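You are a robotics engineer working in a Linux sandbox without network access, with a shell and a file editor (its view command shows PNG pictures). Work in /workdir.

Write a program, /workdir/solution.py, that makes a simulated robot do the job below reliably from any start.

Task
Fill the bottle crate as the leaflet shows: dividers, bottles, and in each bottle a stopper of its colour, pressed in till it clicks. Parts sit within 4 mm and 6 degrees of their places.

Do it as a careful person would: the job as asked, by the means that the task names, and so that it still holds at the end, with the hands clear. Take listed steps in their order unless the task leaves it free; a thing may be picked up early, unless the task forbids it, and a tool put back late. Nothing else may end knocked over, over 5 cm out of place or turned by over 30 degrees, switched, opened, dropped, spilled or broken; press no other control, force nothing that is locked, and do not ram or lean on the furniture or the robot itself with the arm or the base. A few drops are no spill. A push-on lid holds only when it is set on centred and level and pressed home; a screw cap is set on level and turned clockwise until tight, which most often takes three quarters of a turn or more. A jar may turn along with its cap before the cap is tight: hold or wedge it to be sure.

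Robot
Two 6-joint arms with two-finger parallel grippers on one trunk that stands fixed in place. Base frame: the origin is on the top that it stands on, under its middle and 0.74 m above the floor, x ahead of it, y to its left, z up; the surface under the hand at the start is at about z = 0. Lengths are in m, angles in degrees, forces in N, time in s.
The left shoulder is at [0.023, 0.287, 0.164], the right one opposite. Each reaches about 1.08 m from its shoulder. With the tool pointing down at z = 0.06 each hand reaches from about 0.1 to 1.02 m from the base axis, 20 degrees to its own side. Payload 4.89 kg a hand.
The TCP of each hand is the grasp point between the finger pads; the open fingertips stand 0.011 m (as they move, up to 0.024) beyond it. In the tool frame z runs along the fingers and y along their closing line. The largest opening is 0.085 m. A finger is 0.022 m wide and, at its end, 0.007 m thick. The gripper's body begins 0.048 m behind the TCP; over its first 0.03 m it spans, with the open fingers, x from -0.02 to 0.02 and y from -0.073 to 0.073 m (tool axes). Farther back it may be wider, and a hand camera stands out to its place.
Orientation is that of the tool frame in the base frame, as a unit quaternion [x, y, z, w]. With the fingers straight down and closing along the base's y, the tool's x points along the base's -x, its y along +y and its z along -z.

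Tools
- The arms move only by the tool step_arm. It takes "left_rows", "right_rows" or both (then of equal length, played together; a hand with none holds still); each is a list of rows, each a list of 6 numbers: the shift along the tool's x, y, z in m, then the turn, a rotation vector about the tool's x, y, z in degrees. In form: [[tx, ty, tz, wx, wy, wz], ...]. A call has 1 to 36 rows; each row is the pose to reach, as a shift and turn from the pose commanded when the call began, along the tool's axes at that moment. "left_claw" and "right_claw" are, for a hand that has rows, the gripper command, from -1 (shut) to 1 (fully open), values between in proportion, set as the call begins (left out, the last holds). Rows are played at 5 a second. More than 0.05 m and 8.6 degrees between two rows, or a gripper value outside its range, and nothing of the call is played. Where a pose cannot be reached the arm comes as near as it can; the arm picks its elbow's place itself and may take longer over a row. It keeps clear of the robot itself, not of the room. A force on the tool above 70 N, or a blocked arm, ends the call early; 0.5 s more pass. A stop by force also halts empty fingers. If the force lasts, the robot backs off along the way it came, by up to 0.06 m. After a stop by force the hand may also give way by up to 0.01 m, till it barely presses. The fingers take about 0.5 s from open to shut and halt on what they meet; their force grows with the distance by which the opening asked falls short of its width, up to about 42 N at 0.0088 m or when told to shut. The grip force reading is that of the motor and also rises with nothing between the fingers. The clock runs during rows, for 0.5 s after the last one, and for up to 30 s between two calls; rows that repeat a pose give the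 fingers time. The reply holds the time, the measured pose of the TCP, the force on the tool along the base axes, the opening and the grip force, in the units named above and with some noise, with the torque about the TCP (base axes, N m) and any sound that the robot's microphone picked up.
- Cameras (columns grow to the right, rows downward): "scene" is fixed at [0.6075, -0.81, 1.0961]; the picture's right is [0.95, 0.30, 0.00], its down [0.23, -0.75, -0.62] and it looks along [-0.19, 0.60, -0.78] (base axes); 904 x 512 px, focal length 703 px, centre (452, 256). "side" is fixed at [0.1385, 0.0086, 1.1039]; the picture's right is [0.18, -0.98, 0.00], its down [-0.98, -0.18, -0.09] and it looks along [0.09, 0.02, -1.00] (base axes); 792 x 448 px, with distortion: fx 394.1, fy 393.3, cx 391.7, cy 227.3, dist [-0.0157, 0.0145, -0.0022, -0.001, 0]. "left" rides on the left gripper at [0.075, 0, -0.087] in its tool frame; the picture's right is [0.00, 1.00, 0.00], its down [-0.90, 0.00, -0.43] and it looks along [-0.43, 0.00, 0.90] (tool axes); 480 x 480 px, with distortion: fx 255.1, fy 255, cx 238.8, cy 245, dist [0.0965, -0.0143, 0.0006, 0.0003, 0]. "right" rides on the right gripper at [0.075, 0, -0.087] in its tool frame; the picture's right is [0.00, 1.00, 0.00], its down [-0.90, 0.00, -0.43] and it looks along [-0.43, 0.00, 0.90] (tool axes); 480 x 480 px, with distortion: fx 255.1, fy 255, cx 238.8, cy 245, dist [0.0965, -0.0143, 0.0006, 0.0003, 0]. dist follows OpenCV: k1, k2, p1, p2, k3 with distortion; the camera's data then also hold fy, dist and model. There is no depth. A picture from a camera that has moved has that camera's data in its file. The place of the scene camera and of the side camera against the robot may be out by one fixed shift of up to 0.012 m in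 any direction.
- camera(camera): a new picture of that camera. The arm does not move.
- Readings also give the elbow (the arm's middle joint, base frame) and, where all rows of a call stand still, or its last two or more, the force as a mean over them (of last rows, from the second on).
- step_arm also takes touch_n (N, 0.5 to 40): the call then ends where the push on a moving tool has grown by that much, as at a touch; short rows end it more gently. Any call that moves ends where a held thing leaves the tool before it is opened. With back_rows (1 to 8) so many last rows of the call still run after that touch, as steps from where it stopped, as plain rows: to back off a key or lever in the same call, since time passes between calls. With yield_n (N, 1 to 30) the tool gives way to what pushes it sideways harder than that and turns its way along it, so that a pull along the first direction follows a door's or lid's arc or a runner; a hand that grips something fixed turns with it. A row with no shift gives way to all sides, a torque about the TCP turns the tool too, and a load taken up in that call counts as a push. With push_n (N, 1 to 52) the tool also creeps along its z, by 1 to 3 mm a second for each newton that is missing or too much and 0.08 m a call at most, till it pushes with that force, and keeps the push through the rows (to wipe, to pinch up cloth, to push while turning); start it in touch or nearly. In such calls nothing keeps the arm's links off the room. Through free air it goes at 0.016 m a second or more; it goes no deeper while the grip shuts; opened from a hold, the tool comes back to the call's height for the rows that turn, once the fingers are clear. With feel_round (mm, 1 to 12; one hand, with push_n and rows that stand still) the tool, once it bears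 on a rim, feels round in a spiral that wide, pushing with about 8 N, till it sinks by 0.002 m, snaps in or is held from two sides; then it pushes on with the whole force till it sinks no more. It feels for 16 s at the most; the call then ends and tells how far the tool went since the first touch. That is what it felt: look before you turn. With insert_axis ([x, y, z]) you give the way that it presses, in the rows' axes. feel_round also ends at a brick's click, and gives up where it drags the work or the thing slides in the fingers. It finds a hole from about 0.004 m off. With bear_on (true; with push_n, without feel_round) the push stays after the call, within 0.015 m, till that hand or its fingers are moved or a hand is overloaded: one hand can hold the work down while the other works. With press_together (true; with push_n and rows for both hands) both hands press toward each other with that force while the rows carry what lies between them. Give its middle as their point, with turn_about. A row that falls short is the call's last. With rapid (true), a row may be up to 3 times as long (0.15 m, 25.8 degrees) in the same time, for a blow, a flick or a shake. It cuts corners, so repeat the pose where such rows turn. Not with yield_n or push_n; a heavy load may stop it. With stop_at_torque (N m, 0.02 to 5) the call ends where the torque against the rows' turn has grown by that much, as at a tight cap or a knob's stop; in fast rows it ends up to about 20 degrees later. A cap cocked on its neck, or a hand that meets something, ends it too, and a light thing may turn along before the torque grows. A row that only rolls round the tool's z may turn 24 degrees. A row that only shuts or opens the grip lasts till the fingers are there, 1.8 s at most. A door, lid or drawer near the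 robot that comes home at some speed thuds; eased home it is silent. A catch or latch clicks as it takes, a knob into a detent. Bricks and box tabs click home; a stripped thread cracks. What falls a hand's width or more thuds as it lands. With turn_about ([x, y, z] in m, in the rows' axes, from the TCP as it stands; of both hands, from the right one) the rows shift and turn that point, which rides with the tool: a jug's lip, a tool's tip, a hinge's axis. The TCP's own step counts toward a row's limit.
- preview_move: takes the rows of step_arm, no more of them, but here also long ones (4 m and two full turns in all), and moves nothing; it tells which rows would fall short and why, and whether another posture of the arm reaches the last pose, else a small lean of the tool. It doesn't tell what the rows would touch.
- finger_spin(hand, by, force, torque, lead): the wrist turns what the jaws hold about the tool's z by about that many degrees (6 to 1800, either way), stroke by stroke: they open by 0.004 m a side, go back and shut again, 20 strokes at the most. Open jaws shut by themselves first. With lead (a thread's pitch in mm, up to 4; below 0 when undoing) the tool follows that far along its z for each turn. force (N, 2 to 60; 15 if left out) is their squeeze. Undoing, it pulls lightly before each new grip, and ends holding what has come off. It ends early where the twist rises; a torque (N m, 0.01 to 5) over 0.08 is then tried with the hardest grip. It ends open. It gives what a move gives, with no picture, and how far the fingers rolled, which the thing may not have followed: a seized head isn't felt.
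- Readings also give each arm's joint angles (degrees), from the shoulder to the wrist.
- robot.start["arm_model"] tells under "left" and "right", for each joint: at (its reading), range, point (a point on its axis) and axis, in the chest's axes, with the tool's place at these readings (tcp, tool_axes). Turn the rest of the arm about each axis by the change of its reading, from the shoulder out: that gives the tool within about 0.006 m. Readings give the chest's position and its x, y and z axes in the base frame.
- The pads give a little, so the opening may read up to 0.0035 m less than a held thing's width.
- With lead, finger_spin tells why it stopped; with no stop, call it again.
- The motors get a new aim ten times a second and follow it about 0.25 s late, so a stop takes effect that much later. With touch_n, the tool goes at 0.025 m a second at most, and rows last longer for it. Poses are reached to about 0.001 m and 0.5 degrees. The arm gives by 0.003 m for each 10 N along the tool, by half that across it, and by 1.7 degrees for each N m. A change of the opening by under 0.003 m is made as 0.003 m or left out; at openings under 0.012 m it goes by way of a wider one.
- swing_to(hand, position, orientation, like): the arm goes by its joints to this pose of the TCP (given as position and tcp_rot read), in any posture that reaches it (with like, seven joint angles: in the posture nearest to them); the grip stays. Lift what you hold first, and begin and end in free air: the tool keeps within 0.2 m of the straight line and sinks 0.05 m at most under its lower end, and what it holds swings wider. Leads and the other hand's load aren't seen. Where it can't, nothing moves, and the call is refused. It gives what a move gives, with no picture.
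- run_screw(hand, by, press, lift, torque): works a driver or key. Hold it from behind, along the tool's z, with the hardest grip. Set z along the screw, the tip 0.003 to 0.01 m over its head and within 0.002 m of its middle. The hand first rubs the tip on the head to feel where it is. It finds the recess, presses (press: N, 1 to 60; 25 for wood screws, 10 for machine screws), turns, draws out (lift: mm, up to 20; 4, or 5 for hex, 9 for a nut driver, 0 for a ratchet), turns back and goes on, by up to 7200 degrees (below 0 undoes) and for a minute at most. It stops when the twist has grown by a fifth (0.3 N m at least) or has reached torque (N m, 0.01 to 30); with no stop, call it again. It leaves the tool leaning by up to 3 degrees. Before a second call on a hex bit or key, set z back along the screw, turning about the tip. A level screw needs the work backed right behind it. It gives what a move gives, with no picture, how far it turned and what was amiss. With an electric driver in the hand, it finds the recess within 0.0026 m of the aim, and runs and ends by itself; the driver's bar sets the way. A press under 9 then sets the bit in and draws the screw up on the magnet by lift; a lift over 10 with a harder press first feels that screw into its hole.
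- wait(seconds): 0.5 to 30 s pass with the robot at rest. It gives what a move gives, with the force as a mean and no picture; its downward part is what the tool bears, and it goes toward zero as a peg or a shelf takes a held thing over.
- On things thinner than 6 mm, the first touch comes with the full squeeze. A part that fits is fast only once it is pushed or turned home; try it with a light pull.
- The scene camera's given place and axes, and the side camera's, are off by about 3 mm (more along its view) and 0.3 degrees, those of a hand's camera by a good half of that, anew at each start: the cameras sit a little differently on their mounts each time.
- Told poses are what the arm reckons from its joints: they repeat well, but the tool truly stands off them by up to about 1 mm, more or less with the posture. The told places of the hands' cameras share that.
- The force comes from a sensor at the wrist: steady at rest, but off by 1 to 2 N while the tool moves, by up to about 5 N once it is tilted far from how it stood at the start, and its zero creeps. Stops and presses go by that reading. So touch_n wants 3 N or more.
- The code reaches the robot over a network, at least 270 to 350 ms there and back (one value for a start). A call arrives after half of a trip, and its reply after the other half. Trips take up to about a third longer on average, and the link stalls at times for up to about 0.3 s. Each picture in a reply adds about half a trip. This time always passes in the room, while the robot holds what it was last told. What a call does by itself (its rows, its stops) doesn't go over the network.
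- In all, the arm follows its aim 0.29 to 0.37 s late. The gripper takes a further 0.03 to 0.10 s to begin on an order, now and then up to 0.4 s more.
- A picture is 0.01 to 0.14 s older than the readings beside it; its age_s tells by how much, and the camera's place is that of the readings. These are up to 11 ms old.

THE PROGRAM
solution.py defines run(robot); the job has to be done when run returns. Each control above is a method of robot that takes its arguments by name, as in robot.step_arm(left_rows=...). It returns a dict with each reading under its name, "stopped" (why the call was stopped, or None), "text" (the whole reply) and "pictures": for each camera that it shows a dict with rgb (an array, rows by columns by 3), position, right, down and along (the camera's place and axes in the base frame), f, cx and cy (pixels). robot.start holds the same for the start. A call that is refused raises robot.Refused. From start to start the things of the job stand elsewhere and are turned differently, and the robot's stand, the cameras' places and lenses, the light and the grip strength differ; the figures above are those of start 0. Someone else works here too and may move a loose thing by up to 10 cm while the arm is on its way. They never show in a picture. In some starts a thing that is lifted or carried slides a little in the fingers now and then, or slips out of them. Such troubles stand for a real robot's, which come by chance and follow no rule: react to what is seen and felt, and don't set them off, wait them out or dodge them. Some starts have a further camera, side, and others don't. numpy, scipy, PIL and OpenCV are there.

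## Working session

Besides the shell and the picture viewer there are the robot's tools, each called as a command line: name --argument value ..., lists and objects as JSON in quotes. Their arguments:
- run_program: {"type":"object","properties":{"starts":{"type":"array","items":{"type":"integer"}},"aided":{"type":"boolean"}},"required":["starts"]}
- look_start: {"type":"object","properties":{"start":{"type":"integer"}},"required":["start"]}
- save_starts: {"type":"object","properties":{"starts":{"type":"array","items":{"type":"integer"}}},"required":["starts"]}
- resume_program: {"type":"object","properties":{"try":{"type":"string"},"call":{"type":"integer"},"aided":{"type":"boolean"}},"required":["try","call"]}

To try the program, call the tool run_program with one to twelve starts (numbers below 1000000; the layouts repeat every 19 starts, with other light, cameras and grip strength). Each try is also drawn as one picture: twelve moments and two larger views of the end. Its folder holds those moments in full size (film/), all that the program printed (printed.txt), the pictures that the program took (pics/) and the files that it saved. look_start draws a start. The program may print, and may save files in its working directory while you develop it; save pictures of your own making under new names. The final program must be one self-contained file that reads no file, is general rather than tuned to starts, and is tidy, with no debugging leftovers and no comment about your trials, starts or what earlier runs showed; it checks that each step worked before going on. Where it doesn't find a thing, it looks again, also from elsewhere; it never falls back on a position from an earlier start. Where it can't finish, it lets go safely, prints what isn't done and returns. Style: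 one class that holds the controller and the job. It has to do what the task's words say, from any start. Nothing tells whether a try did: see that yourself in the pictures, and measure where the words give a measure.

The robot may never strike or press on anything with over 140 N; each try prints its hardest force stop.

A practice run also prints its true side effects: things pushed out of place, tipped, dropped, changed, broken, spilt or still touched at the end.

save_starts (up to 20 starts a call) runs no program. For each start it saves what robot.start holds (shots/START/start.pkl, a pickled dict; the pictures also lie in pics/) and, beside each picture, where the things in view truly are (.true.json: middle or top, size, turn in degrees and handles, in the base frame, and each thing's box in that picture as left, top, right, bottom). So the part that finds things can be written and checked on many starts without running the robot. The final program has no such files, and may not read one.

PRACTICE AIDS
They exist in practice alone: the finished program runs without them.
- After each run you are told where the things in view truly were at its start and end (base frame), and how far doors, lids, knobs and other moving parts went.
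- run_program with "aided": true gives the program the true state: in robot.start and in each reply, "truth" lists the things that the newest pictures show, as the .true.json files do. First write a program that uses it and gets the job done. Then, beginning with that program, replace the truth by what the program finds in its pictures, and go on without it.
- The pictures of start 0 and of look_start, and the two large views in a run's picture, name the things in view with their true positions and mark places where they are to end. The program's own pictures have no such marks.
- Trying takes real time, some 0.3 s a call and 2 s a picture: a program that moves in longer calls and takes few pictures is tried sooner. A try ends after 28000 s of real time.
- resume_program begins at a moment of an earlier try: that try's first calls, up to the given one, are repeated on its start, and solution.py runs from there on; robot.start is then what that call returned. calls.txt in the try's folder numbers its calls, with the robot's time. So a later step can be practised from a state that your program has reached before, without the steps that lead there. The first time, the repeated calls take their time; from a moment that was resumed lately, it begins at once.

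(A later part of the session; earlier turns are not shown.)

```bash
cd /workdir && cat src/50_job.py
```

```text
    # ------------------------------------------------------------------ handling parts

    @classmethod
    @functools.cache
    def holds_of(cls, kind):
        """The ways to hold a part, each with the tool's pose in the part's frame.

        hover: the distance from which the hand looks first. direct: whether it suits the part's seat.
        """
        def holds(width, site, past, hover, leans, direct, cost=0):
            return [SimpleNamespace(
                width=width, opening=width + 0.016, hover=hover, cost=cost,
                lean=lean, direct=direct and abs(lean) <= 45,
                tool=cls.backed_off(site @ cls.tool_pose((0, 0, 0), 0, lean), cls.fingertip(width) - past))
                for lean in leans]

        if kind == "divider":
            faces, corner = cls.pose((-0.025, 0, 0.048)), cls.pose((-0.034, 0, 0.056))
            edges = cls.pose((-0.045, 0, 0.032), 0, -90) @ cls.pose(yaw=90)
            return (holds(0.006, faces, 0.006, 0.07, (0,), True)
                    + holds(0.006, faces, 0.006, 0.07, (-15,), True, cost=0.5)
                    + holds(0.006, faces, 0.006, 0.07, (7, 20, 30, -30), True, cost=1)
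                    + holds(0.006, corner, 0.006, 0.07, (-45,), True, cost=1)
                    + holds(0.064, edges, 0.004, 0.07, (-75, -45, 0, 45, 75), False))
        if kind == "bottle":
            neck, body = cls.pose((0, 0, 0.145)), cls.pose((0, 0, 0.06))
            return (holds(0.03, neck, 0.02, 0.065, range(-45, 46, 15), True)
                    + holds(0.05, body, 0.012, 0.07, (-75, -60, 60, 75), False))
        return holds(0.03, cls.pose((0, 0, 0.022)), 0.006, 0.055, range(-165, 181, 15), True)

    @classmethod
    @functools.cache
    def turns_of(cls, kind, step=15):
        """The turns about its own axis that leave a part as it is."""
        return np.array([cls.pose(yaw=yaw) for yaw in range(0, 360, 180 if kind == "divider" else step)])

    def workable(self, poses):
        """Which tool poses do not point up and are among those that close along the most level line."""
        slant = np.abs(poses[:, 2, 1])
        return (self.tilt_of(poses) > 100) & (slant < slant.min() + 0.12)

    @staticmethod
    def target(pose, hover, around=(), cost=0, **more):
        """A pose for a part. hover: the height from which it is lowered. around: what it may touch."""
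        return SimpleNamespace(pose=pose, hover=hover, around=around, cost=cost, **more)

    @staticmethod
    def aside_for(load):
        """How far beside its target a part hovers, along the tool's level axes, so that it hides nothing."""
        if load.thing.kind == "stopper" and load.hold.direct:
            return np.array([0.0015 * max(load.hold.lean, 0), 0, 0])
        return np.array([0.012, -0.015, 0]) * (load.thing.kind == "divider")

    def placings(self, hand, load, targets):
        """The ways to bring a load down on one of the targets, as options."""
        options, turns = [], self.turns_of(load.thing.kind)
        for target in targets:
            poses = target.pose @ turns @ np.linalg.inv(load.grip)
            usable = self.workable(poses)
            if not usable.any():
                continue
            heights = np.linspace(target.hover, 0, 4)
            tracks = np.array([[self.raised(pose, height) for height in heights] for pose in poses[usable]])
            for track in tracks:
                aside = self.apply(self.pose(yaw=self.yaw_of(track[0])), self.aside_for(load))
                track[:2, :3, 3] += aside, aside / 2
            costs = self.rate(hand, tracks, opening=load.hold.opening, load=load, ignore=target.around)
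            options += [self.option(hand, track, cost, ignore=target.around, target=target, turn=turn)
                        for track, cost, turn in zip(tracks, costs + target.cost, turns[usable])]
        return options

    def grasps(self, part, targets, direct=False):
        """The ways to take a part that also let it be brought to one of the targets, as options."""
        options, ignore = [], [part, *self.things_under(part)]
        for hand, hold in itertools.product(self.HANDS, self.holds_of(part.kind)):
            poses = part.pose @ self.turns_of(part.kind) @ hold.tool
            poses = poses[self.workable(poses)]
            if direct and not hold.direct or not len(poses):
                continue
            tracks = np.array([self.grasp_track(part, hold, pose) for pose in poses])
            costs = self.rate(hand, tracks, opening=hold.opening, ignore=ignore) + hold.cost
            costs += 0.25 * self.hold_uses[hand, id(hold)]
            rise = tracks[:, -1, 2, 3] - poses[:, 2, 3]
            costs += np.where(rise < 0.007, 150 * rise, np.inf)
            if np.isinf(costs).all():
                continue
            load = SimpleNamespace(thing=part, hold=hold, grip=np.linalg.inv(hold.tool))
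            for placing in sorted(self.placings(hand, load, targets), key=lambda o: o.cost)[:1]:
                options += [self.option(hand, track, cost, hold.opening, ignore, placing.track[0],
                                        part=part, hold=hold)
                            for track, cost in zip(tracks, costs + placing.cost) if np.isfinite(cost)]
        return options

    def things_under(self, part):
        """The wooden things whose tops are no higher than the part's lowest point."""
        return [thing for thing in self.things if thing.kind in ("rack", "block", "crate")
                and getattr(self, thing.kind.upper())[2] < self.bottom_of(part) + 0.005]

    def grasp_track(self, part, hold, grasp):
        """Hover, half way, lifted and grasp. The grasp is raised until the fingers clear the ground."""
        spheres = self.gripper_spheres(hold.width)
        lowest = np.min(self.apply(grasp, spheres[:, :3])[:, 2] - spheres[:, 3])
        grasp = self.raised(grasp, max(self.bottom_of(part) + 0.0015 - lowest, 0))
        return np.array([self.backed_off(grasp, hold.hover), self.backed_off(grasp, hold.hover / 2),
                         self.raised(grasp, 0.025), grasp])

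    def allowing_for_lag(self, hand, goal):
        """The pose to command so that the tool, which stands a little off its aim, gets to a goal."""
        return self.pose((self.aim[hand] - self.measured(hand))[:3, 3] * (1, 1, 0)) @ goal

    def pick(self, option, spots):
        """Looks at the part that the hand has come to, takes it and lifts it. Does nothing if the
        part rests otherwise than the grasp was planned for.

        spots: where it is to be set down, if it is not to go to its seat.
        """
        hand, part, hold = option.hand, option.part, option.hold
        if not self.measure(part, self.look(hand)):
            self.doubt(part)
        poses = part.pose @ self.turns_of(part.kind, 1) @ hold.tool
        nearest = np.argmin(np.abs(poses - option.track[-1]).sum(axis=(1, 2)))
        track = self.grasp_track(part, hold, poses[nearest])
        joints = self.joints_for(hand, track)
        gaps = self.clearance(hand, joints, hold.opening, ignore=option.ignore, other=None)
        shift = self.offset(option.track[-1], track[-1])
        if np.linalg.norm(shift[:3]) > 0.012 or np.linalg.norm(shift[3:]) > 15 or gaps.min() < 0.002:
            return
        self.move(hand, self.backed_off(track[-1], hold.hover * 0.7))
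        if self.feel(hand, self.allowing_for_lag(hand, track[-1]), 0.005, 5) > 0.003:
            raise RuntimeError(f"the fingers met something on their way to the {part.kind}")
        self.set_fingers(hand, 0)
        if abs(self.opening(hand) - hold.width) > 0.0035:
            raise RuntimeError(f"the fingers did not close on the {part.kind}")
        lift = max(self.ground_under(self.middle_of(part)) - self.bottom_of(part), 0) + 0.02
        back = [self.target(part.pose, lift + 0.02, self.known("rack"))] * bool(self.tilt_of(part.pose) < 2)
        self.held[hand] = SimpleNamespace(thing=part, hold=hold, grip=np.linalg.solve(track[-1], part.pose),
                                          spots=spots or back, tries=0 if spots else 3, place=None)
        part.clues, part.packed, part.askew = [], False, False
        self.move(hand, self.raised(self.aim[hand], lift), stride=0.015)

    def doubt(self, thing):
        """A thing did not show in a close view: the second time, it is taken off the map."""
        thing.misses += 1
        if thing.misses > 1 and not thing.packed:
            self.forget(thing)
        raise RuntimeError(f"the {thing.kind} does not show where it should be")

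    def release(self, hand, pose):
        """Lets go of a part that has come to rest at a pose, draws back and looks that it stays."""
        load, self.held[hand] = self.held[hand], None
        load.thing.pose = pose
        load.thing.askew = bool(load.thing.kind == "divider" and self.tilt_of(pose) > 30)
        self.set_fingers(hand, load.hold.opening)
        self.move(hand, self.backed_off(self.aim[hand], load.hold.hover))
        if not self.measure(load.thing, self.look(hand)) and not load.thing.packed:
            self.lose(hand, load, "did not stay as it was set down")

    def stands_for(self, part):
        """The places where a part can be set down, as lists of targets, the most useful ones first."""
        if part.kind == "divider":
            return [self.spots_near(part, self.pose()), self.spots_in_crate()]
        return [self.spots_near(part, rest) for rest in self.resting_poses(part.kind)[:3]]

    def spots_in_crate(self):
        """A divider cannot be righted in one grip. On end against the crate's wall, it can be taken anew."""
        crate, on_end = self.crate(), self.resting_poses("divider")[-1]
        feet = [self.pose((self.CELL_PITCH / 2, side * 0.042, self.CRATE_FLOOR), side * 90, 9)
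                for side in (-1, 1)]
        return [self.target(crate.pose @ foot @ self.pose(yaw=yaw) @ on_end, 0.09, [crate])
                for foot in feet for yaw in (-90, 90)]

    def openness(self, part):
        """How good a place each cell of the table is for a part: free, well seen and within reach."""
        room = self.room_at(self.cells, [part])
        from_feet = np.minimum(*(np.linalg.norm(self.cells - foot, axis=-1) for foot in self.foot.values()))
        low, high = self.table_edges
        inner = np.all((self.cells[..., :2] > low + 0.1) & (self.cells[..., :2] < high - 0.15), axis=-1)
        worth = (np.minimum(room, 0.14) + np.minimum(from_feet, 0.3) - self.unseen / 5
                 - 0.2 * np.linalg.norm((self.cells - part.pose[:3, 3])[..., :2], axis=-1))
        return np.where(inner & (room > 0.05), worth, -np.inf)

    def spots_near(self, part, rest):
        """Free places on the table on which a part can be left in a resting pose, as targets."""
        worth, targets = self.openness(part), []
        round_about = part.kind != "divider" and abs(rest[2, 2]) > 0.99
        for rank in range(5):
            cell = self.cells[np.unravel_index(np.argmax(worth), worth.shape)]
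            worth[np.linalg.norm(self.cells - cell, axis=-1) < 0.11] = -np.inf
            targets += [self.target(self.pose((*cell[:2], 0), yaw) @ rest, 0.04, cost=0.2 * rank)
                        for yaw in range(0, 360, 360 if round_about else 45)]
        return targets

    def carry(self, hand, targets):
        """Takes the held part over the best of the targets. Returns that option, or None.

        The more often a step has called for this, the less readily the same hold is chosen again.
        """
        load = self.held[hand]
        self.hold_uses[hand, id(load.hold)] += 1
        return self.go_to_best(self.placings(hand, load, targets))

    def goal_for(self, option, place):
        """The tool's pose that brings the held part, as it now sits in the fingers, to a place.

        None if that is far from what the option was planned for, or if the arm has no room for it.
        """
        load = self.held[option.hand]
        goal = place @ np.linalg.inv(load.grip)
        track = [self.raised(goal, height) for height in np.linspace(option.target.hover, 0, 4)]
        gaps = self.clearance(option.hand, self.joints_for(option.hand, track), load.hold.opening, load,
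                              option.ignore, other=None)
        shift = self.offset(option.track[-1], goal)
        return goal if np.linalg.norm(shift[:3]) < 0.012 and gaps.min() > 0 else None

    def put_down(self, hand):
        """Sets the held part down where it is meant to go, or else in any way that it can. The fingers
        first open just enough for it to settle between them."""
        load = self.held[hand]
        for spots, _ in itertools.product((load.spots, *self.stands_for(load.thing)), range(2)):
            option = self.carry(hand, spots)
            if option is None:
                continue
            self.measure_load(hand, self.look(hand))
            place = option.target.pose @ option.turn
            goal = self.goal_for(option, place)
            if goal is not None:
                self.move(hand, self.raised(goal, option.target.hover - 0.015))
                self.feel(hand, self.raised(goal, -0.006), 0.002, 4)
                self.set_fingers(hand, load.hold.width + 0.0065)
                return self.release(hand, place)
        self.feel(hand, self.raised(self.aim[hand], -0.005 - self.bottom_of(load.thing)), 0.005, 4)
        self.held[hand] = None
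        self.set_fingers(hand, load.hold.opening)
        self.move(hand, self.backed_off(self.aim[hand], load.hold.hover))
        self.lose(hand, load, "had to be let go where it was")

    def ways_out(self, part, ignore):
        """The best shifts that take a part toward the open, and their costs."""
        spheres = self.part_spheres(part)
        centres = self.apply(part.pose, spheres[:, :3])
        shifts = np.array([self.pose(yaw=yaw)[:3, 0] for yaw in range(0, 360, 20)]) * 0.05
        rooms = np.array([self.room_at(centres + share * shifts[:, None], ignore) - spheres[:, 3]
                          for share in (0.2, 0.5, 1)])
        goal = self.spots_near(part, self.pose())[0].pose[:3, 3]
        costs = 2 * np.linalg.norm(self.middle_of(part) + shifts - goal, axis=1)
        costs -= 20 * np.minimum(rooms.min(axis=2), 0.03).sum(axis=0)
        best = np.argsort(costs)[:4]
        return [self.pose(shift) for shift in shifts[best]], costs[best]

    def drag(self, part):
        """Draws a part that lies too close to something toward the open: a stopper in any pinch that
        there is room for, and otherwise the part under the shut fingertips."""
        ignore, middle = [part, *self.things_under(part)], self.middle_of(part)
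        spheres = self.part_spheres(part)
        top = np.max(self.apply(part.pose, spheres[:, :3])[:, 2] + spheres[:, 3])
        contacts = [(0, top, 0, 3)]
        if part.kind == "stopper":
            low = self.bottom_of(part) + 0.008
            contacts += [(0.048, low, aside, 50 * abs(aside)) for aside in (-0.008, 0, 0.008)]
        options, (shifts, detours) = [], self.ways_out(part, ignore)
        for hand, (opening, height, aside, handicap) in itertools.product(self.HANDS, contacts):
            poses = [self.tool_pose((*middle[:2], height), yaw, lean)
                     @ self.pose((aside, 0, -self.fingertip(0)))
                     for yaw in range(0, 360, 20) for lean in (-20, 0, 20)]
            tracks = np.array([[[self.raised(pose, 0.04), pose, shift @ pose] for pose in poses]
                               for shift in shifts])
            costs = [self.rate(hand, row, opening=opening, ignore=ignore) for row in tracks]
            costs = np.array(costs) + detours[:, None] + handicap
            options += [self.option(hand, tracks[way, index], costs[way, index], opening, ignore,
                                    shift=shifts[way]) for index, way in enumerate(costs.argmin(axis=0))]
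        option = self.go_to_best(options)
        if option is None:
            return
        hand, touch = option.hand, option.track[1]
        if option.opening:
            self.feel(hand, touch, 0.003, 4)
            self.set_fingers(hand, 0)
            self.feel(hand, self.raised(option.shift @ self.aim[hand], 0.003), 0.004, 8)
            self.set_fingers(hand, option.opening)
        elif self.feel(hand, self.raised(touch, middle[2] - top), 0.002, 3):
            way = self.between(self.aim[hand], option.shift @ self.aim[hand], np.linspace(0, 1, 20))
            self.play(hand, way, push_n=4)
        self.move(hand, self.raised(self.aim[hand], 0.06), opening=0.05)
        self.look(hand)

    # ------------------------------------------------------------------ the job

    def seats(self):
        """The leaflet's steps. The crate's x runs from left to right, as the robot sees it.

        entry: how deep the part goes into its seat.
        """
        pitch, floor = self.CELL_PITCH, self.CRATE_FLOOR
        seats = [SimpleNamespace(kind="divider", colour=None, pose=self.pose((x, 0, floor), 90), entry=0.062)
                 for x in (-pitch / 2, pitch / 2)]
        for kind, height, entry in (("bottle", floor, 0.064), ("stopper", floor + self.STOPPER_SEAT, 0.014)):
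            seats += [SimpleNamespace(kind=kind, colour=colour, entry=entry,
                                      pose=self.pose((column * pitch, y, height)))
                      for column, colour in enumerate(self.COLUMNS, -1) for y in (pitch / 2, -pitch / 2)]
        return seats

    def crate(self):
        return max(self.need("crate"), key=lambda thing: thing.quality)

    def occupant(self, seat, kind=None):
        """The part that sits in a seat, or the one of another kind in the same cell."""
        place = self.crate().pose @ seat.pose
        for thing in self.known(kind or seat.kind, seat.colour):
            if thing.packed and np.linalg.norm(self.offset(place, thing.pose)[:2]) < 0.02:
                return thing
        return None

    def target_for(self, seat):
        """Where a seat is now; base is the thing that takes the part."""
        crate = self.crate()
        if seat.kind == "stopper":
            bottle = self.occupant(seat, "bottle")
            if bottle is None:
                raise RuntimeError("the stopper's bottle is not in its cell")
            mouth = self.raised(bottle.pose, self.STOPPER_SEAT)
            return self.target(mouth, seat.entry + 0.05, [bottle], base=bottle)
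        dividers = [thing for thing in self.known("divider") if thing.packed]
        return self.target(crate.pose @ seat.pose, seat.entry + 0.03, [crate, *dividers], base=crate)

    def fetch(self, seat):
        """Picks up a part for a seat, or else something that has to be set down anew first."""
        parts = self.need(seat.kind, seat.colour, lambda thing: not thing.packed)
        for options, spots in self.plans(parts, self.target_for(seat)):
            option = self.go_to_best(options)
            if option:
                return self.pick(option, spots)
        for part in parts:
            if part.kind == "stopper" or self.bottom_of(part) + 0.03 > self.middle_of(part)[2]:
                self.drag(part)
            self.forget(part)
        raise RuntimeError(f"no {seat.kind} can be reached")

    def plans(self, parts, target):
        """Grasps to try, each with the spots where the thing is then set down, if it is."""
        direct = [self.grasps(part, [target], direct=True) for part in parts]
        for options in sorted(filter(None, direct), key=lambda options: min(o.cost for o in options)):
            yield options, []
        for thing, spots, handy in self.detours(parts):
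            if self.grasps(thing, spots):
                spots = [spot for spot in spots if not handy or self.suits(thing, spot, target)]
                yield self.grasps(thing, spots), spots

    def suits(self, part, spot, target):
        """Whether a part could be taken straight to its target from a spot."""
        now, part.pose = part.pose, spot.pose
        options = self.grasps(part, [target], direct=True)
        part.pose = now
        return bool(options)

    def detours(self, parts):
        """Things to set down elsewhere, each with the spots for it and whether these have to be handy
        for the seat: a part that has to be turned upright, or a bottle that stands in the way."""
        upset = [part for part in parts if self.tilt_of(part.pose) > 30]
        yield from ((part, spots, True) for part in upset for spots in self.stands_for(part))
        centres = np.array([*self.foot.values(), *(part.pose[:3, 3] for part in parts)])
        distances = {t.serial: np.linalg.norm(centres - t.pose[:3, 3], axis=1).min() for t in self.things}
        for bottle in sorted(self.known("bottle"), key=lambda t: distances[t.serial]):
            if not bottle.packed and bottle not in parts and distances[bottle.serial] < 0.15:
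                yield bottle, self.spots_near(bottle, self.pose()), False
        upright = [part for part in parts if part not in upset]
        yield from ((part, spots, True) for part in upright for spots in self.stands_for(part))
        yield from ((part, spots, False) for part in upset for spots in self.stands_for(part))

    def way_in(self, load, goal, entry):
        """The tool's poses from just above a seat into its mouth.

        A divider goes in corner first and bears on that groove's end, so that the other corner fits.
        """
        if load.thing.kind != "divider":
            return [self.raised(goal, entry + height) for height in (0.006, -0.008)]
        side = np.sign(np.linalg.inv(load.grip)[0, 3])
        corner = load.grip @ self.pose((side * self.DIVIDER[0] / 2, 0, 0.005))
        return [self.raised(goal, entry + height) @ corner @ self.pose((side * push, 0, 0), 0, side * tilt)
                @ np.linalg.inv(corner)
                for height, push, tilt in ((0.006, -0.002, 6), (-0.005, -0.002, 6), (-0.005, 0.001, 6),
                                           (-0.005, 0.001, 0), (-0.011, 0.0007, 0))]

    def lower_into(self, hand, goal, entry):
        """Lowers the held part by touch; where it lands on the rim, it tries beside that spot.

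        Returns how far above its seat the part has stopped.
        """
        load = self.held[hand]
        self.move(hand, self.raised(self.way_in(load, goal, entry)[0], 0.002), stride=0.015)
        goal = self.allowing_for_lag(hand, goal)
        level = self.pose(yaw=self.yaw_of(goal))[:3, :3]
        snug = load.thing.kind == "divider"
        for x, y in self.ACROSS_GROOVE if snug else self.ROUND_MOUTH:
            beside = self.pose(level @ (x, y, 0) / 1000) @ goal
            start, *way = self.way_in(load, beside, entry)
            if x or y:
                self.move(hand, start)
            if self.feel(hand, way, 0.001, 4) < 0.002:
                break
        else:
            return entry
        end = self.raised(way[-1], beside[2, 3] - way[-1][2, 3])
        for height, stride, touch in ((0.005, 0.003, 20 if snug else 5), (-0.005, 0.001, 5)):
            short = height + self.feel(hand, self.raised(end, height), stride, touch)
            if short > height + 0.001:
                break
        return short

    def insert(self, hand, seat):
        """Brings the held part over its seat, lines it up by sight and lowers it in."""
        load, target = self.held[hand], self.target_for(seat)
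        load.tries -= 1
        load.place = None
        option = self.carry(hand, [target])
        if option is None:
            raise RuntimeError(f"no free way to the {seat.kind}'s seat")
        view = self.look(hand)
        if not self.measure(target.base, view):
            self.doubt(target.base)
        self.measure_load(hand, view)
        place = self.target_for(seat).pose @ option.turn
        goal = self.goal_for(option, place)
        if goal is None:
            load.tries += 1
            return
        load.place, clicks = place, self.clicks
        short = self.lower_into(hand, goal, seat.entry)
        if short > (0.012 if seat.kind == "divider" else 0.006):
            raise RuntimeError(f"the {seat.kind} stopped {short * 1000:.0f} mm above its seat")
        load.thing.packed, load.thing.clicked = True, self.clicks > clicks
        self.release(hand, place)

    def press_home(self, stopper):
        """Presses a stopper with the shut fingertips, harder and harder until it clicks."""
        above = (*stopper.pose[:2, 3], self.CRATE_FLOOR + self.STOPPER_SEAT + 0.03 + self.fingertip(0))
        tracks = np.array([[self.raised(self.tool_pose(above, yaw), height) for height in (0.02, 0)]
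                           for yaw in range(0, 360, 15)])
        options = [self.option(hand, track, cost, 0, [stopper]) for hand in self.HANDS
                   for track, cost in zip(tracks, self.rate(hand, tracks, opening=0.02, ignore=[stopper]))]
        option = self.go_to_best(options)
        if option is None:
            raise RuntimeError("no free way to press the stopper")
        hand, clicks = option.hand, self.clicks
        if self.feel(hand, self.raised(option.track[-1], -0.008), 0.003, 4) < 0.002:
            self.forget(stopper)
            raise RuntimeError("there is no stopper in the bottle")
        for force in (12, 22, 32, 42, 52):
            if self.clicks == clicks:
                self.play(hand, [self.aim[hand]] * 8, push_n=force)
        self.move(hand, self.raised(option.track[-1], 0.04))
        stopper.clicked = self.clicks > clicks
        if not stopper.clicked:
            raise RuntimeError("the stopper did not click")

    def recover(self):
        """After trouble: empty fingers open, a hand that is down among things rises, and what has
        fallen is looked for."""
        if self.last_pose is not None:
            hand, start = self.last_pose
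            self.failed_poses.append(self.last_pose)
            self.last_pose = None
            if not self.held[hand] and self.opening(hand) < 0.07:
                self.set_fingers(hand, self.opening(hand) + 0.014)
            if np.linalg.norm(self.offset(self.aim[hand], start)[:3]) < 0.12:
                self.move(hand, self.raised(self.aim[hand], max(start[2, 3] - self.aim[hand][2, 3], 0)))
        if self.lost:
            (hand, load), self.lost = self.lost, None
            self.robot.wait(seconds=2)
            if load.place is not None:
                load.thing.pose, load.thing.packed = load.place, True
                self.things.append(load.thing)
                if not self.measure(load.thing, self.look(hand)):
                    self.forget(load.thing)
            self.explore(self.all_found)

    def advance(self, seat):
        """Takes the next action toward filling a seat. Returns whether it is filled."""
        if not self.surveyed:
            self.survey()
        hand = next((hand for hand in self.HANDS if self.held[hand]), None)
        part = None if hand else self.occupant(seat)
        if hand and self.held[hand].tries:
            self.insert(hand, seat)
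        elif hand:
            self.put_down(hand)
        elif part is None:
            self.fetch(seat)
        elif seat.kind == "stopper" and not part.clicked:
            self.press_home(part)
        else:
            return True
        return False

    def complete(self, seat):
        """Works on one step until it is done. Returns whether it is."""
        self.failed_poses, self.hold_uses = [], collections.Counter()
        troubled, troubles = False, 0
        for _ in range(40):
            try:
                if troubled:
                    self.recover()
                troubled = False
                if self.advance(seat):
                    return True
            except Exception as trouble:
                troubled, troubles = True, troubles + 1
                print(f"Trying again: {trouble}.")
                if troubles > 12:
                    break
        return False

    def withdraw(self):
        """Sets down what is still held and takes both hands up, clear of everything."""
        for hand in self.HANDS:
            try:
                self.recover()
                if self.held[hand]:
                    self.put_down(hand)
                poses = self.skeleton(hand, self.rest_postures(hand)[:6])[0]
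                self.go_to_best([self.option(hand, pose[None], rank) for rank, pose in enumerate(poses)])
            except Exception as trouble:
                print(f"The {hand} hand could not be withdrawn: {trouble}.")

    def run(self):
        left = list(itertools.dropwhile(self.complete, self.seats()))
        self.withdraw()
        names = [" ".join(filter(None, (seat.colour, seat.kind))) for seat in left]
        print("Not done: " + ", ".join(names) + "." if left else "The crate is filled.")
```

```bash
cd /workdir && cat src/dev_tilt_tail.py; cat mk; cat fk; cut -c1-200 runs/029_start42/log.txt | head -80
```

```text
class Tilt(Real):
    """takes the divider with a wrong in-plane tilt, so that it has to be set down and squared"""
    def pick(s,o,spots):
        super().pick(o,spots); L=s.held[o.hand]
        if L and L.thing.kind=='divider' and s.fresh:
            s.fresh=False; s.sign=-getattr(s,'sign',1)
            site=L.hold.tool@s.pose((0,0,0.012))
            L.grip=L.grip@site@s.pose(pitch=s.sign*9)@np.linalg.inv(site); print('TILTED',s.sign)
    def complete(s,seat):
        s.fresh=True
        return seat.kind=='divider' and super().complete(seat)
CLS=Tilt
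#!/bin/bash
# usage: ./mk [devtail [extra]]
cd /workdir
cat src/[0-8]*.py > core.py
if [ -n "$2" ]; then cat core.py src/dev_common.py src/dev_$1_only.py src/dev_$2_tail.py > solution.py
elif [ -n "$1" ]; then cat core.py src/dev_common.py src/dev_$1_only.py > solution.py; else cat core.py src/90_run.py > solution.py; fi
python3 -m py_compile solution.py
#!/bin/bash
cd /workdir; export OMP_NUM_THREADS=1; ./mk truth; cp solution.py solution_fk.py
if [ $# = 0 ]; then set -- $(seq 0 18); fi
echo "$@" | tr ' ' '\n' | xargs -P2 -I{} sh -c 'timeout 150 python3 fake.py {} || echo {} TIMEOUT' 2>&1 | sort -n | sed -e 's/, cream bottle, .*green stopper//' | cut -c1-230
STEP divider None [-0.031, 0.0] cpu 0
    #2 t2.6 l n7 {} [0.3421, 0.2378, 0.3864] e [0.8, 0.5, 0.0, 0.0, -0.2, 0.0] F [-0.5, -1.1, -0.4] T [0.18, -0.06, -0.07] w 0.0852 
    #3 picture 0 left
  calibrate left 0.97 [0.5, 0.5, -0.1, -0.0, 0.1, -0.2]
      new red bottle#1 [0.191, 0.193]  err [-0.6, -0.8, -0.0] tilt 0.0/0 
      new green bottle#3 [0.166, 0.061]  err [-1.4, -0.7, -0.0] tilt 0.0/0 
      new green bottle#4 [0.389, 0.148]  err [-0.1, -1.1, -0.0] tilt 0.0/0 
      new  crate#8 [0.309, -0.057]  err [-1.4, 3.4, 0.0] tilt 0.0/0 dyaw -1.6 
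      new cream bottle#15 [0.258, 0.323]  err [-1.1, -0.6, 0.0] tilt 0.0/0 
      new cream bottle#21 [0.268, 0.091]  err [-1.2, -0.9, 0.0] tilt 0.0/0 
      new red stopper#24 [0.121, -0.061]  err [-2.1, -2.0, 0.0] tilt 0.0/0 
    #5 t6.4 r n7 {} [0.3438, -0.2394, 0.3862] e [0.1, -0.6, 0.0, -0.1, -0.2, 0.1] F [0.4, -0.3, 0.3] T [0.04, 0.05, -0.02] w 0.0852 
    #6 picture 1 right
  calibrate right 0.97 [0.0, 2.5, -1.9, 0.0, -0.0, 0.0]
      new  divider#35 [0.53, -0.209]  err [1.7, -1.3, -0.0] tilt 0.0/0 dyaw -1.7 
      new  divider#36 [0.498, -0.256]  err [-1.3, 0.2, 0.0] tilt 0.0/0 dyaw -0.5 
      new  block#39 [0.263, -0.334]  err [-1.2, 0.8, 0.0] tilt 0.0/0 
      new  rack#44 [0.512, -0.234]  notruth GHOST
      new cream stopper#58 [0.013, -0.125]  err [-2.9, -0.7, 0.0] tilt 0.0/0 
      new red stopper#61 [0.405, -0.379]  err [0.5, -3.7, 0.0] tilt 0.0/0 
      new green stopper#63 [0.147, -0.326]  err [-2.3, -0.9, -0.0] tilt 0.0/0 
      new green stopper#64 [0.374, -0.24]  err [-0.4, -1.7, -0.0] tilt 0.0/0 
    #8 t11.6 r n11 {'right_claw': 1.0} [0.46, -0.3002, 0.3695] e [0.0, -0.1, 0.5, 0.0, -0.0, 0.2] F [-0.8, -0.4, -0.1] T [0.03, -0.12, 0.03] w 0.0852 
    #9 picture 2 right
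      new cream stopper#89 [0.475, -0.051]  err [-0.9, -1.5, -0.0] tilt 0.0/0 
    #12 t16.5 l n10 {} [0.1703, 0.2522, 0.6608] e [0.7, 0.5, 0.1, 0.1, -0.2, -0.1] F [0.4, -0.1, -0.4] T [0.04, 0.04, -0.03] w 0.0852 
    #14 t22.2 r n22 {'right_claw': 1.0} [0.4591, 0.2999, 0.3694] e [-0.0, -0.9, 0.6, 0.1, -0.2, -0.1] F [0.7, 0.0, 1.0] T [-0.04, 0.09, 0.04] w 0.0852 
    #15 picture 3 right
      new  leaflet#114 [0.616, 0.124]  err [-3.4, -1.3, -0.5] tilt 0.0/0 
    #18 t30.4 r n23 {} [0.0191, -0.2233, 0.6603] e [-0.5, -0.6, 0.6, -0.1, 0.1, 0.1] F [0.4, 0.3, 0.0] T [-0.07, 0.06, 0.0] w 0.0852 
    #20 t36.2 l n22 {'left_claw': 1.0} [0.1992, -0.4497, 0.3708] e [0.3, 0.9, -0.8, 0.0, 0.3, -0.1] F [0.4, -0.2, 0.7] T [0.08, 0.03, -0.05] w 0.0852 
    #21 picture 4 left
    #23 t44.0 l n27 {} [0.427, 0.3802, 0.5454] e [-0.3, -0.5, 0.0, 0.0, 0.1, 0.2] F [0.1, 0.0, 0.1] T [0.0, 0.01, -0.02] w 0.0852 
    #25 t49.9 r n23 {'right_claw': 1.0} [0.1996, 0.4499, 0.3693] e [-0.2, -0.4, 0.7, 0.3, -0.2, -0.1] F [0.5, 0.1, 1.0] T [-0.07, 0.06, 0.04] w 0.0852 
    #26 picture 5 right
    PREVIEW right hand would fal (row 9: the arm would meet the other arm; short by 0.039 m and 1.0 degrees; another posture of the arm reaches the last pose)
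    #30 t58.5 r n23 {} [0.0193, -0.2235, 0.6608] e [-0.9, -0.1, 0.1, -0.1, 0.2, 0.2] F [0.4, 0.0, 0.1] T [-0.01, 0.07, 0.01] w 0.0852 
    #32 t63.1 l n16 {'left_claw': 1.0} [0.5896, -0.1499, 0.3697] e [-0.1, 0.4, 0.3, 0.1, 0.0, -0.1] F [0.9, 0.3, 0.0] T [-0.01, 0.11, -0.06] w 0.0852 
    #33 picture 6 left
    #35 t68.1 r n13 {'right_claw': 1.0} [0.2002, -0.0002, 0.3694] e [-0.4, -0.2, 0.5, 0.2, 0.0, -0.2] F [0.3, -0.2, 0.3] T [0.01, 0.02, -0.02] w 0.0852 
    #36 picture 7 right
      new red bottle#170 [0.438, 0.021]  err [0.5, -2.1, -0.0] tilt 0.0/0 
    #38 t73.2 l n10 {} [0.5561, 0.1482, 0.5287] e [0.1, -0.0, -0.2, 0.2, -0.0, 0.2] F [0.0, -0.4, -0.4] T [0.08, -0.02, -0.02] w 0.0852 
    #40 t78.2 r n19 {'right_claw': 1.0} [0.4599, -0.6005, 0.3699] e [0.4, -0.1, 0.3, -0.0, -0.1, -0.2] F [-0.1, -0.1, -0.6] T [-0.03, -0.01, 0.0] w 0.0852 
    #41 picture 8 right
    #43 t85.2 l n24 {'left_claw': 1.0} [0.5901, 0.4504, 0.3698] e [0.3, 0.2, 0.3, 0.2, -0.0, -0.1] F [-0.3, -0.8, -0.8] T [0.14, -0.05, -0.04] w 0.0852 
    #44 picture 9 left
    #46 t90.2 r n13 {'right_claw': -0.48} [0.5491, -0.2211, 0.1476] e [-0.1, -0.6, 0.4, 0.0, 0.0, -0.1] F [0.4, -0.4, 0.0] T [0.05, 0.08, 0.0] w 0.0216 
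  pick right divider [0.528, -0.208] lean 0 cost 0.80
    #47 picture 10 right
  measure divider#35 True share 0.94 moved [1.6, -1.6, 0.0] err [-1.3, -1.8, -0.0] tilt 0.0/0 dyaw -0.5
    #48 t92.5 r n2 {} [0.5484, -0.223, 0.1268] e [0.4, -0.1, 0.2, -0.0, -0.1, 0.1] F [0.2, 0.0, 0.5] T [0.0, 0.06, -0.01] w 0.0216 
    #49 t95.5 r n10 {'touch_n': 5} [0.5481, -0.2228, 0.078] e [0.4, -0.2, -0.0, 0.1, -0.0, 0.1] F [0.3, -0.3, 0.6] T [0.04, 0.04, 0.01] w 0.0216 
    #50 t97.3 r n3 {'right_claw': -1.0} [0.5481, -0.2227, 0.078] e [0.3, -0.3, -0.0, 0.1, -0.0, 0.1] F [1.2, 0.3, 0.6] T [0.08, 0.09, -0.01] w 0.006 
    #51 t99.1 r n4 {} [0.5474, -0.2229, 0.1126] e [-0.2, 0.2, -0.6, 0.1, -0.0, 0.1] F [0.4, -0.1, -0.7] T [0.02, 0.05, 0.0] w 0.006 
TILTED -1
  insert
    #53 t106.6 r n31 {} [0.2946, -0.0455, 0.1578] e [-0.2, -0.3, 0.2, 0.1, -0.1, -0.2] F [0.6, -0.1, -0.1] T [0.01, 0.1, 0.0] w 0.006 
    #54 picture 11 right
  measure crate#8 True share 0.91 moved [-0.2, -0.4, 0.0] err [0.9, -0.3, -0.0] tilt 0.0/0 dyaw -0.1
  measure_load divider [0.77, 0.8, 0.76, 0.58] change [-3.5, -0.1, 0.2, 0.2, 0.1, -0.0] err [2.3, 0.3, 4.2] tilt 0.3/9 dyaw -0.5
    #55 t109.6 r n3 {} [0.2774, -0.0301, 0.1385] e [0.3, -0.6, 0.5, -0.1, 0.0, -0.1] F [0.8, -0.2, 0.1] T [0.02, 0.13, 0.0] w 0.006 
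    #56 t117.1 r n36 {'touch_n': 4} [0.2805, -0.0295, 0.1223] e [-0.6, -0.5, -5.5, -0.1, -0.2, -0.1] F [0.4, -0.2, 0.7] T [0.02, 0.1, 0.0] w 0.006 stopped in row 33 (right) TOUCH's line, as far along 
    #57 t118.5 r n2 {} [0.2779, -0.0276, 0.1373] e [-0.2, 0.1, -0.2, -0.1, -0.0, -0.1] F [0.7, -0.4, -0.5] T [0.06, 0.09, -0.01] w 0.006 
    #58 t123.8 r n33 {'touch_n': 4} [0.2777, -0.0273, 0.1252] e [1.8, 0.4, -8.8, 0.2, -2.9, 0.3] F [0.6, -0.8, 0.1] T [0.01, 0.06, -0.02] w 0.006 stopped in row 22 (right) TOUCH's line, as far along a
    #59 t125.0 r n1 {} [0.2776, -0.0303, 0.1362] e [0.4, -0.0, 0.8, -0.1, 0.6, -0.2] F [0.4, 0.0, -0.6] T [0.0, 0.05, -0.02] w 0.006 
    #60 t129.8 r n33 {'touch_n': 4} [0.2759, -0.0301, 0.1252] e [3.5, 0.2, -9.1, -0.2, -3.4, -0.3] F [1.1, 0.7, 0.2] T [0.01, 0.03, -0.01] w 0.006 stopped in row 20 (right) TOUCH's line, as far along 
    #61 t131.0 r n1 {} [0.278, -0.0263, 0.1368] e [-0.1, 0.3, 0.3, -0.0, 0.6, 0.2] F [0.8, -0.2, -0.8] T [0.04, 0.08, -0.01] w 0.006 
    #62 t134.1 r n34 {'touch_n': 4} [0.2777, -0.0266, 0.1281] e [1.3, 0.0, -11.7, -0.0, -5.4, 0.1] F [0.2, -0.3, 0.7] T [-0.01, 0.06, 0.0] w 0.006 stopped in row 11 (right) TOUCH's line, as far along 
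    #63 t135.2 r n1 {} [0.2779, -0.0313, 0.1371] e [-0.1, 0.1, -0.0, 0.3, 0.0, 0.1] F [0.7, 0.1, -0.6] T [0.0, 0.11, -0.01] w 0.006 
    #64 t138.8 r n34 {'touch_n': 4} [0.2779, -0.0309, 0.1276] e [1.2, 0.5, -11.1, -0.2, -6.1, -0.1] F [-0.4, 1.9, 2.7] T [0.12, 0.08, 0.06] w 0.006 stopped in row 14 (right) TOUCH's line, as far along
Trying again: the divider stopped 62 mm above its seat.
    #65 t140.1 r n2 {} [0.2777, -0.0316, 0.1564] e [0.6, -0.7, 1.5, 0.3, 0.1, 0.2] F [0.7, -0.2, -0.4] T [0.04, 0.1, 0.0] w 0.006 
  insert
    #67 t142.2 r n4 {} [0.2929, -0.0454, 0.1561] e [0.6, -0.8, 1.6, 0.4, 0.1, -0.1] F [0.5, 0.0, -0.5] T [0.0, 0.09, 0.0] w 0.006 
    #68 picture 12 right
  measure crate#8 True share 0.92 moved [-3.8, 0.4, 0.0] err [1.1, -0.8, -0.0] tilt 0.0/0 dyaw -0.4
  measure_load divider [0.76, 0.8, 0.9, 0.82] change [-3.5, -0.0, -10.3, -0.0, 5.0, -0.0] err [3.5, -0.3, -4.0] tilt 4.8/5 dyaw -0.2
  insert
    #70 t150.3 r n28 {} [0.3195, -0.0161, 0.2038] e [0.4, 0.3, 1.9, -0.3, 0.3, -0.0] F [0.2, -0.2, -0.9] T [0.02, 0.03, -0.01] w 0.006 
```

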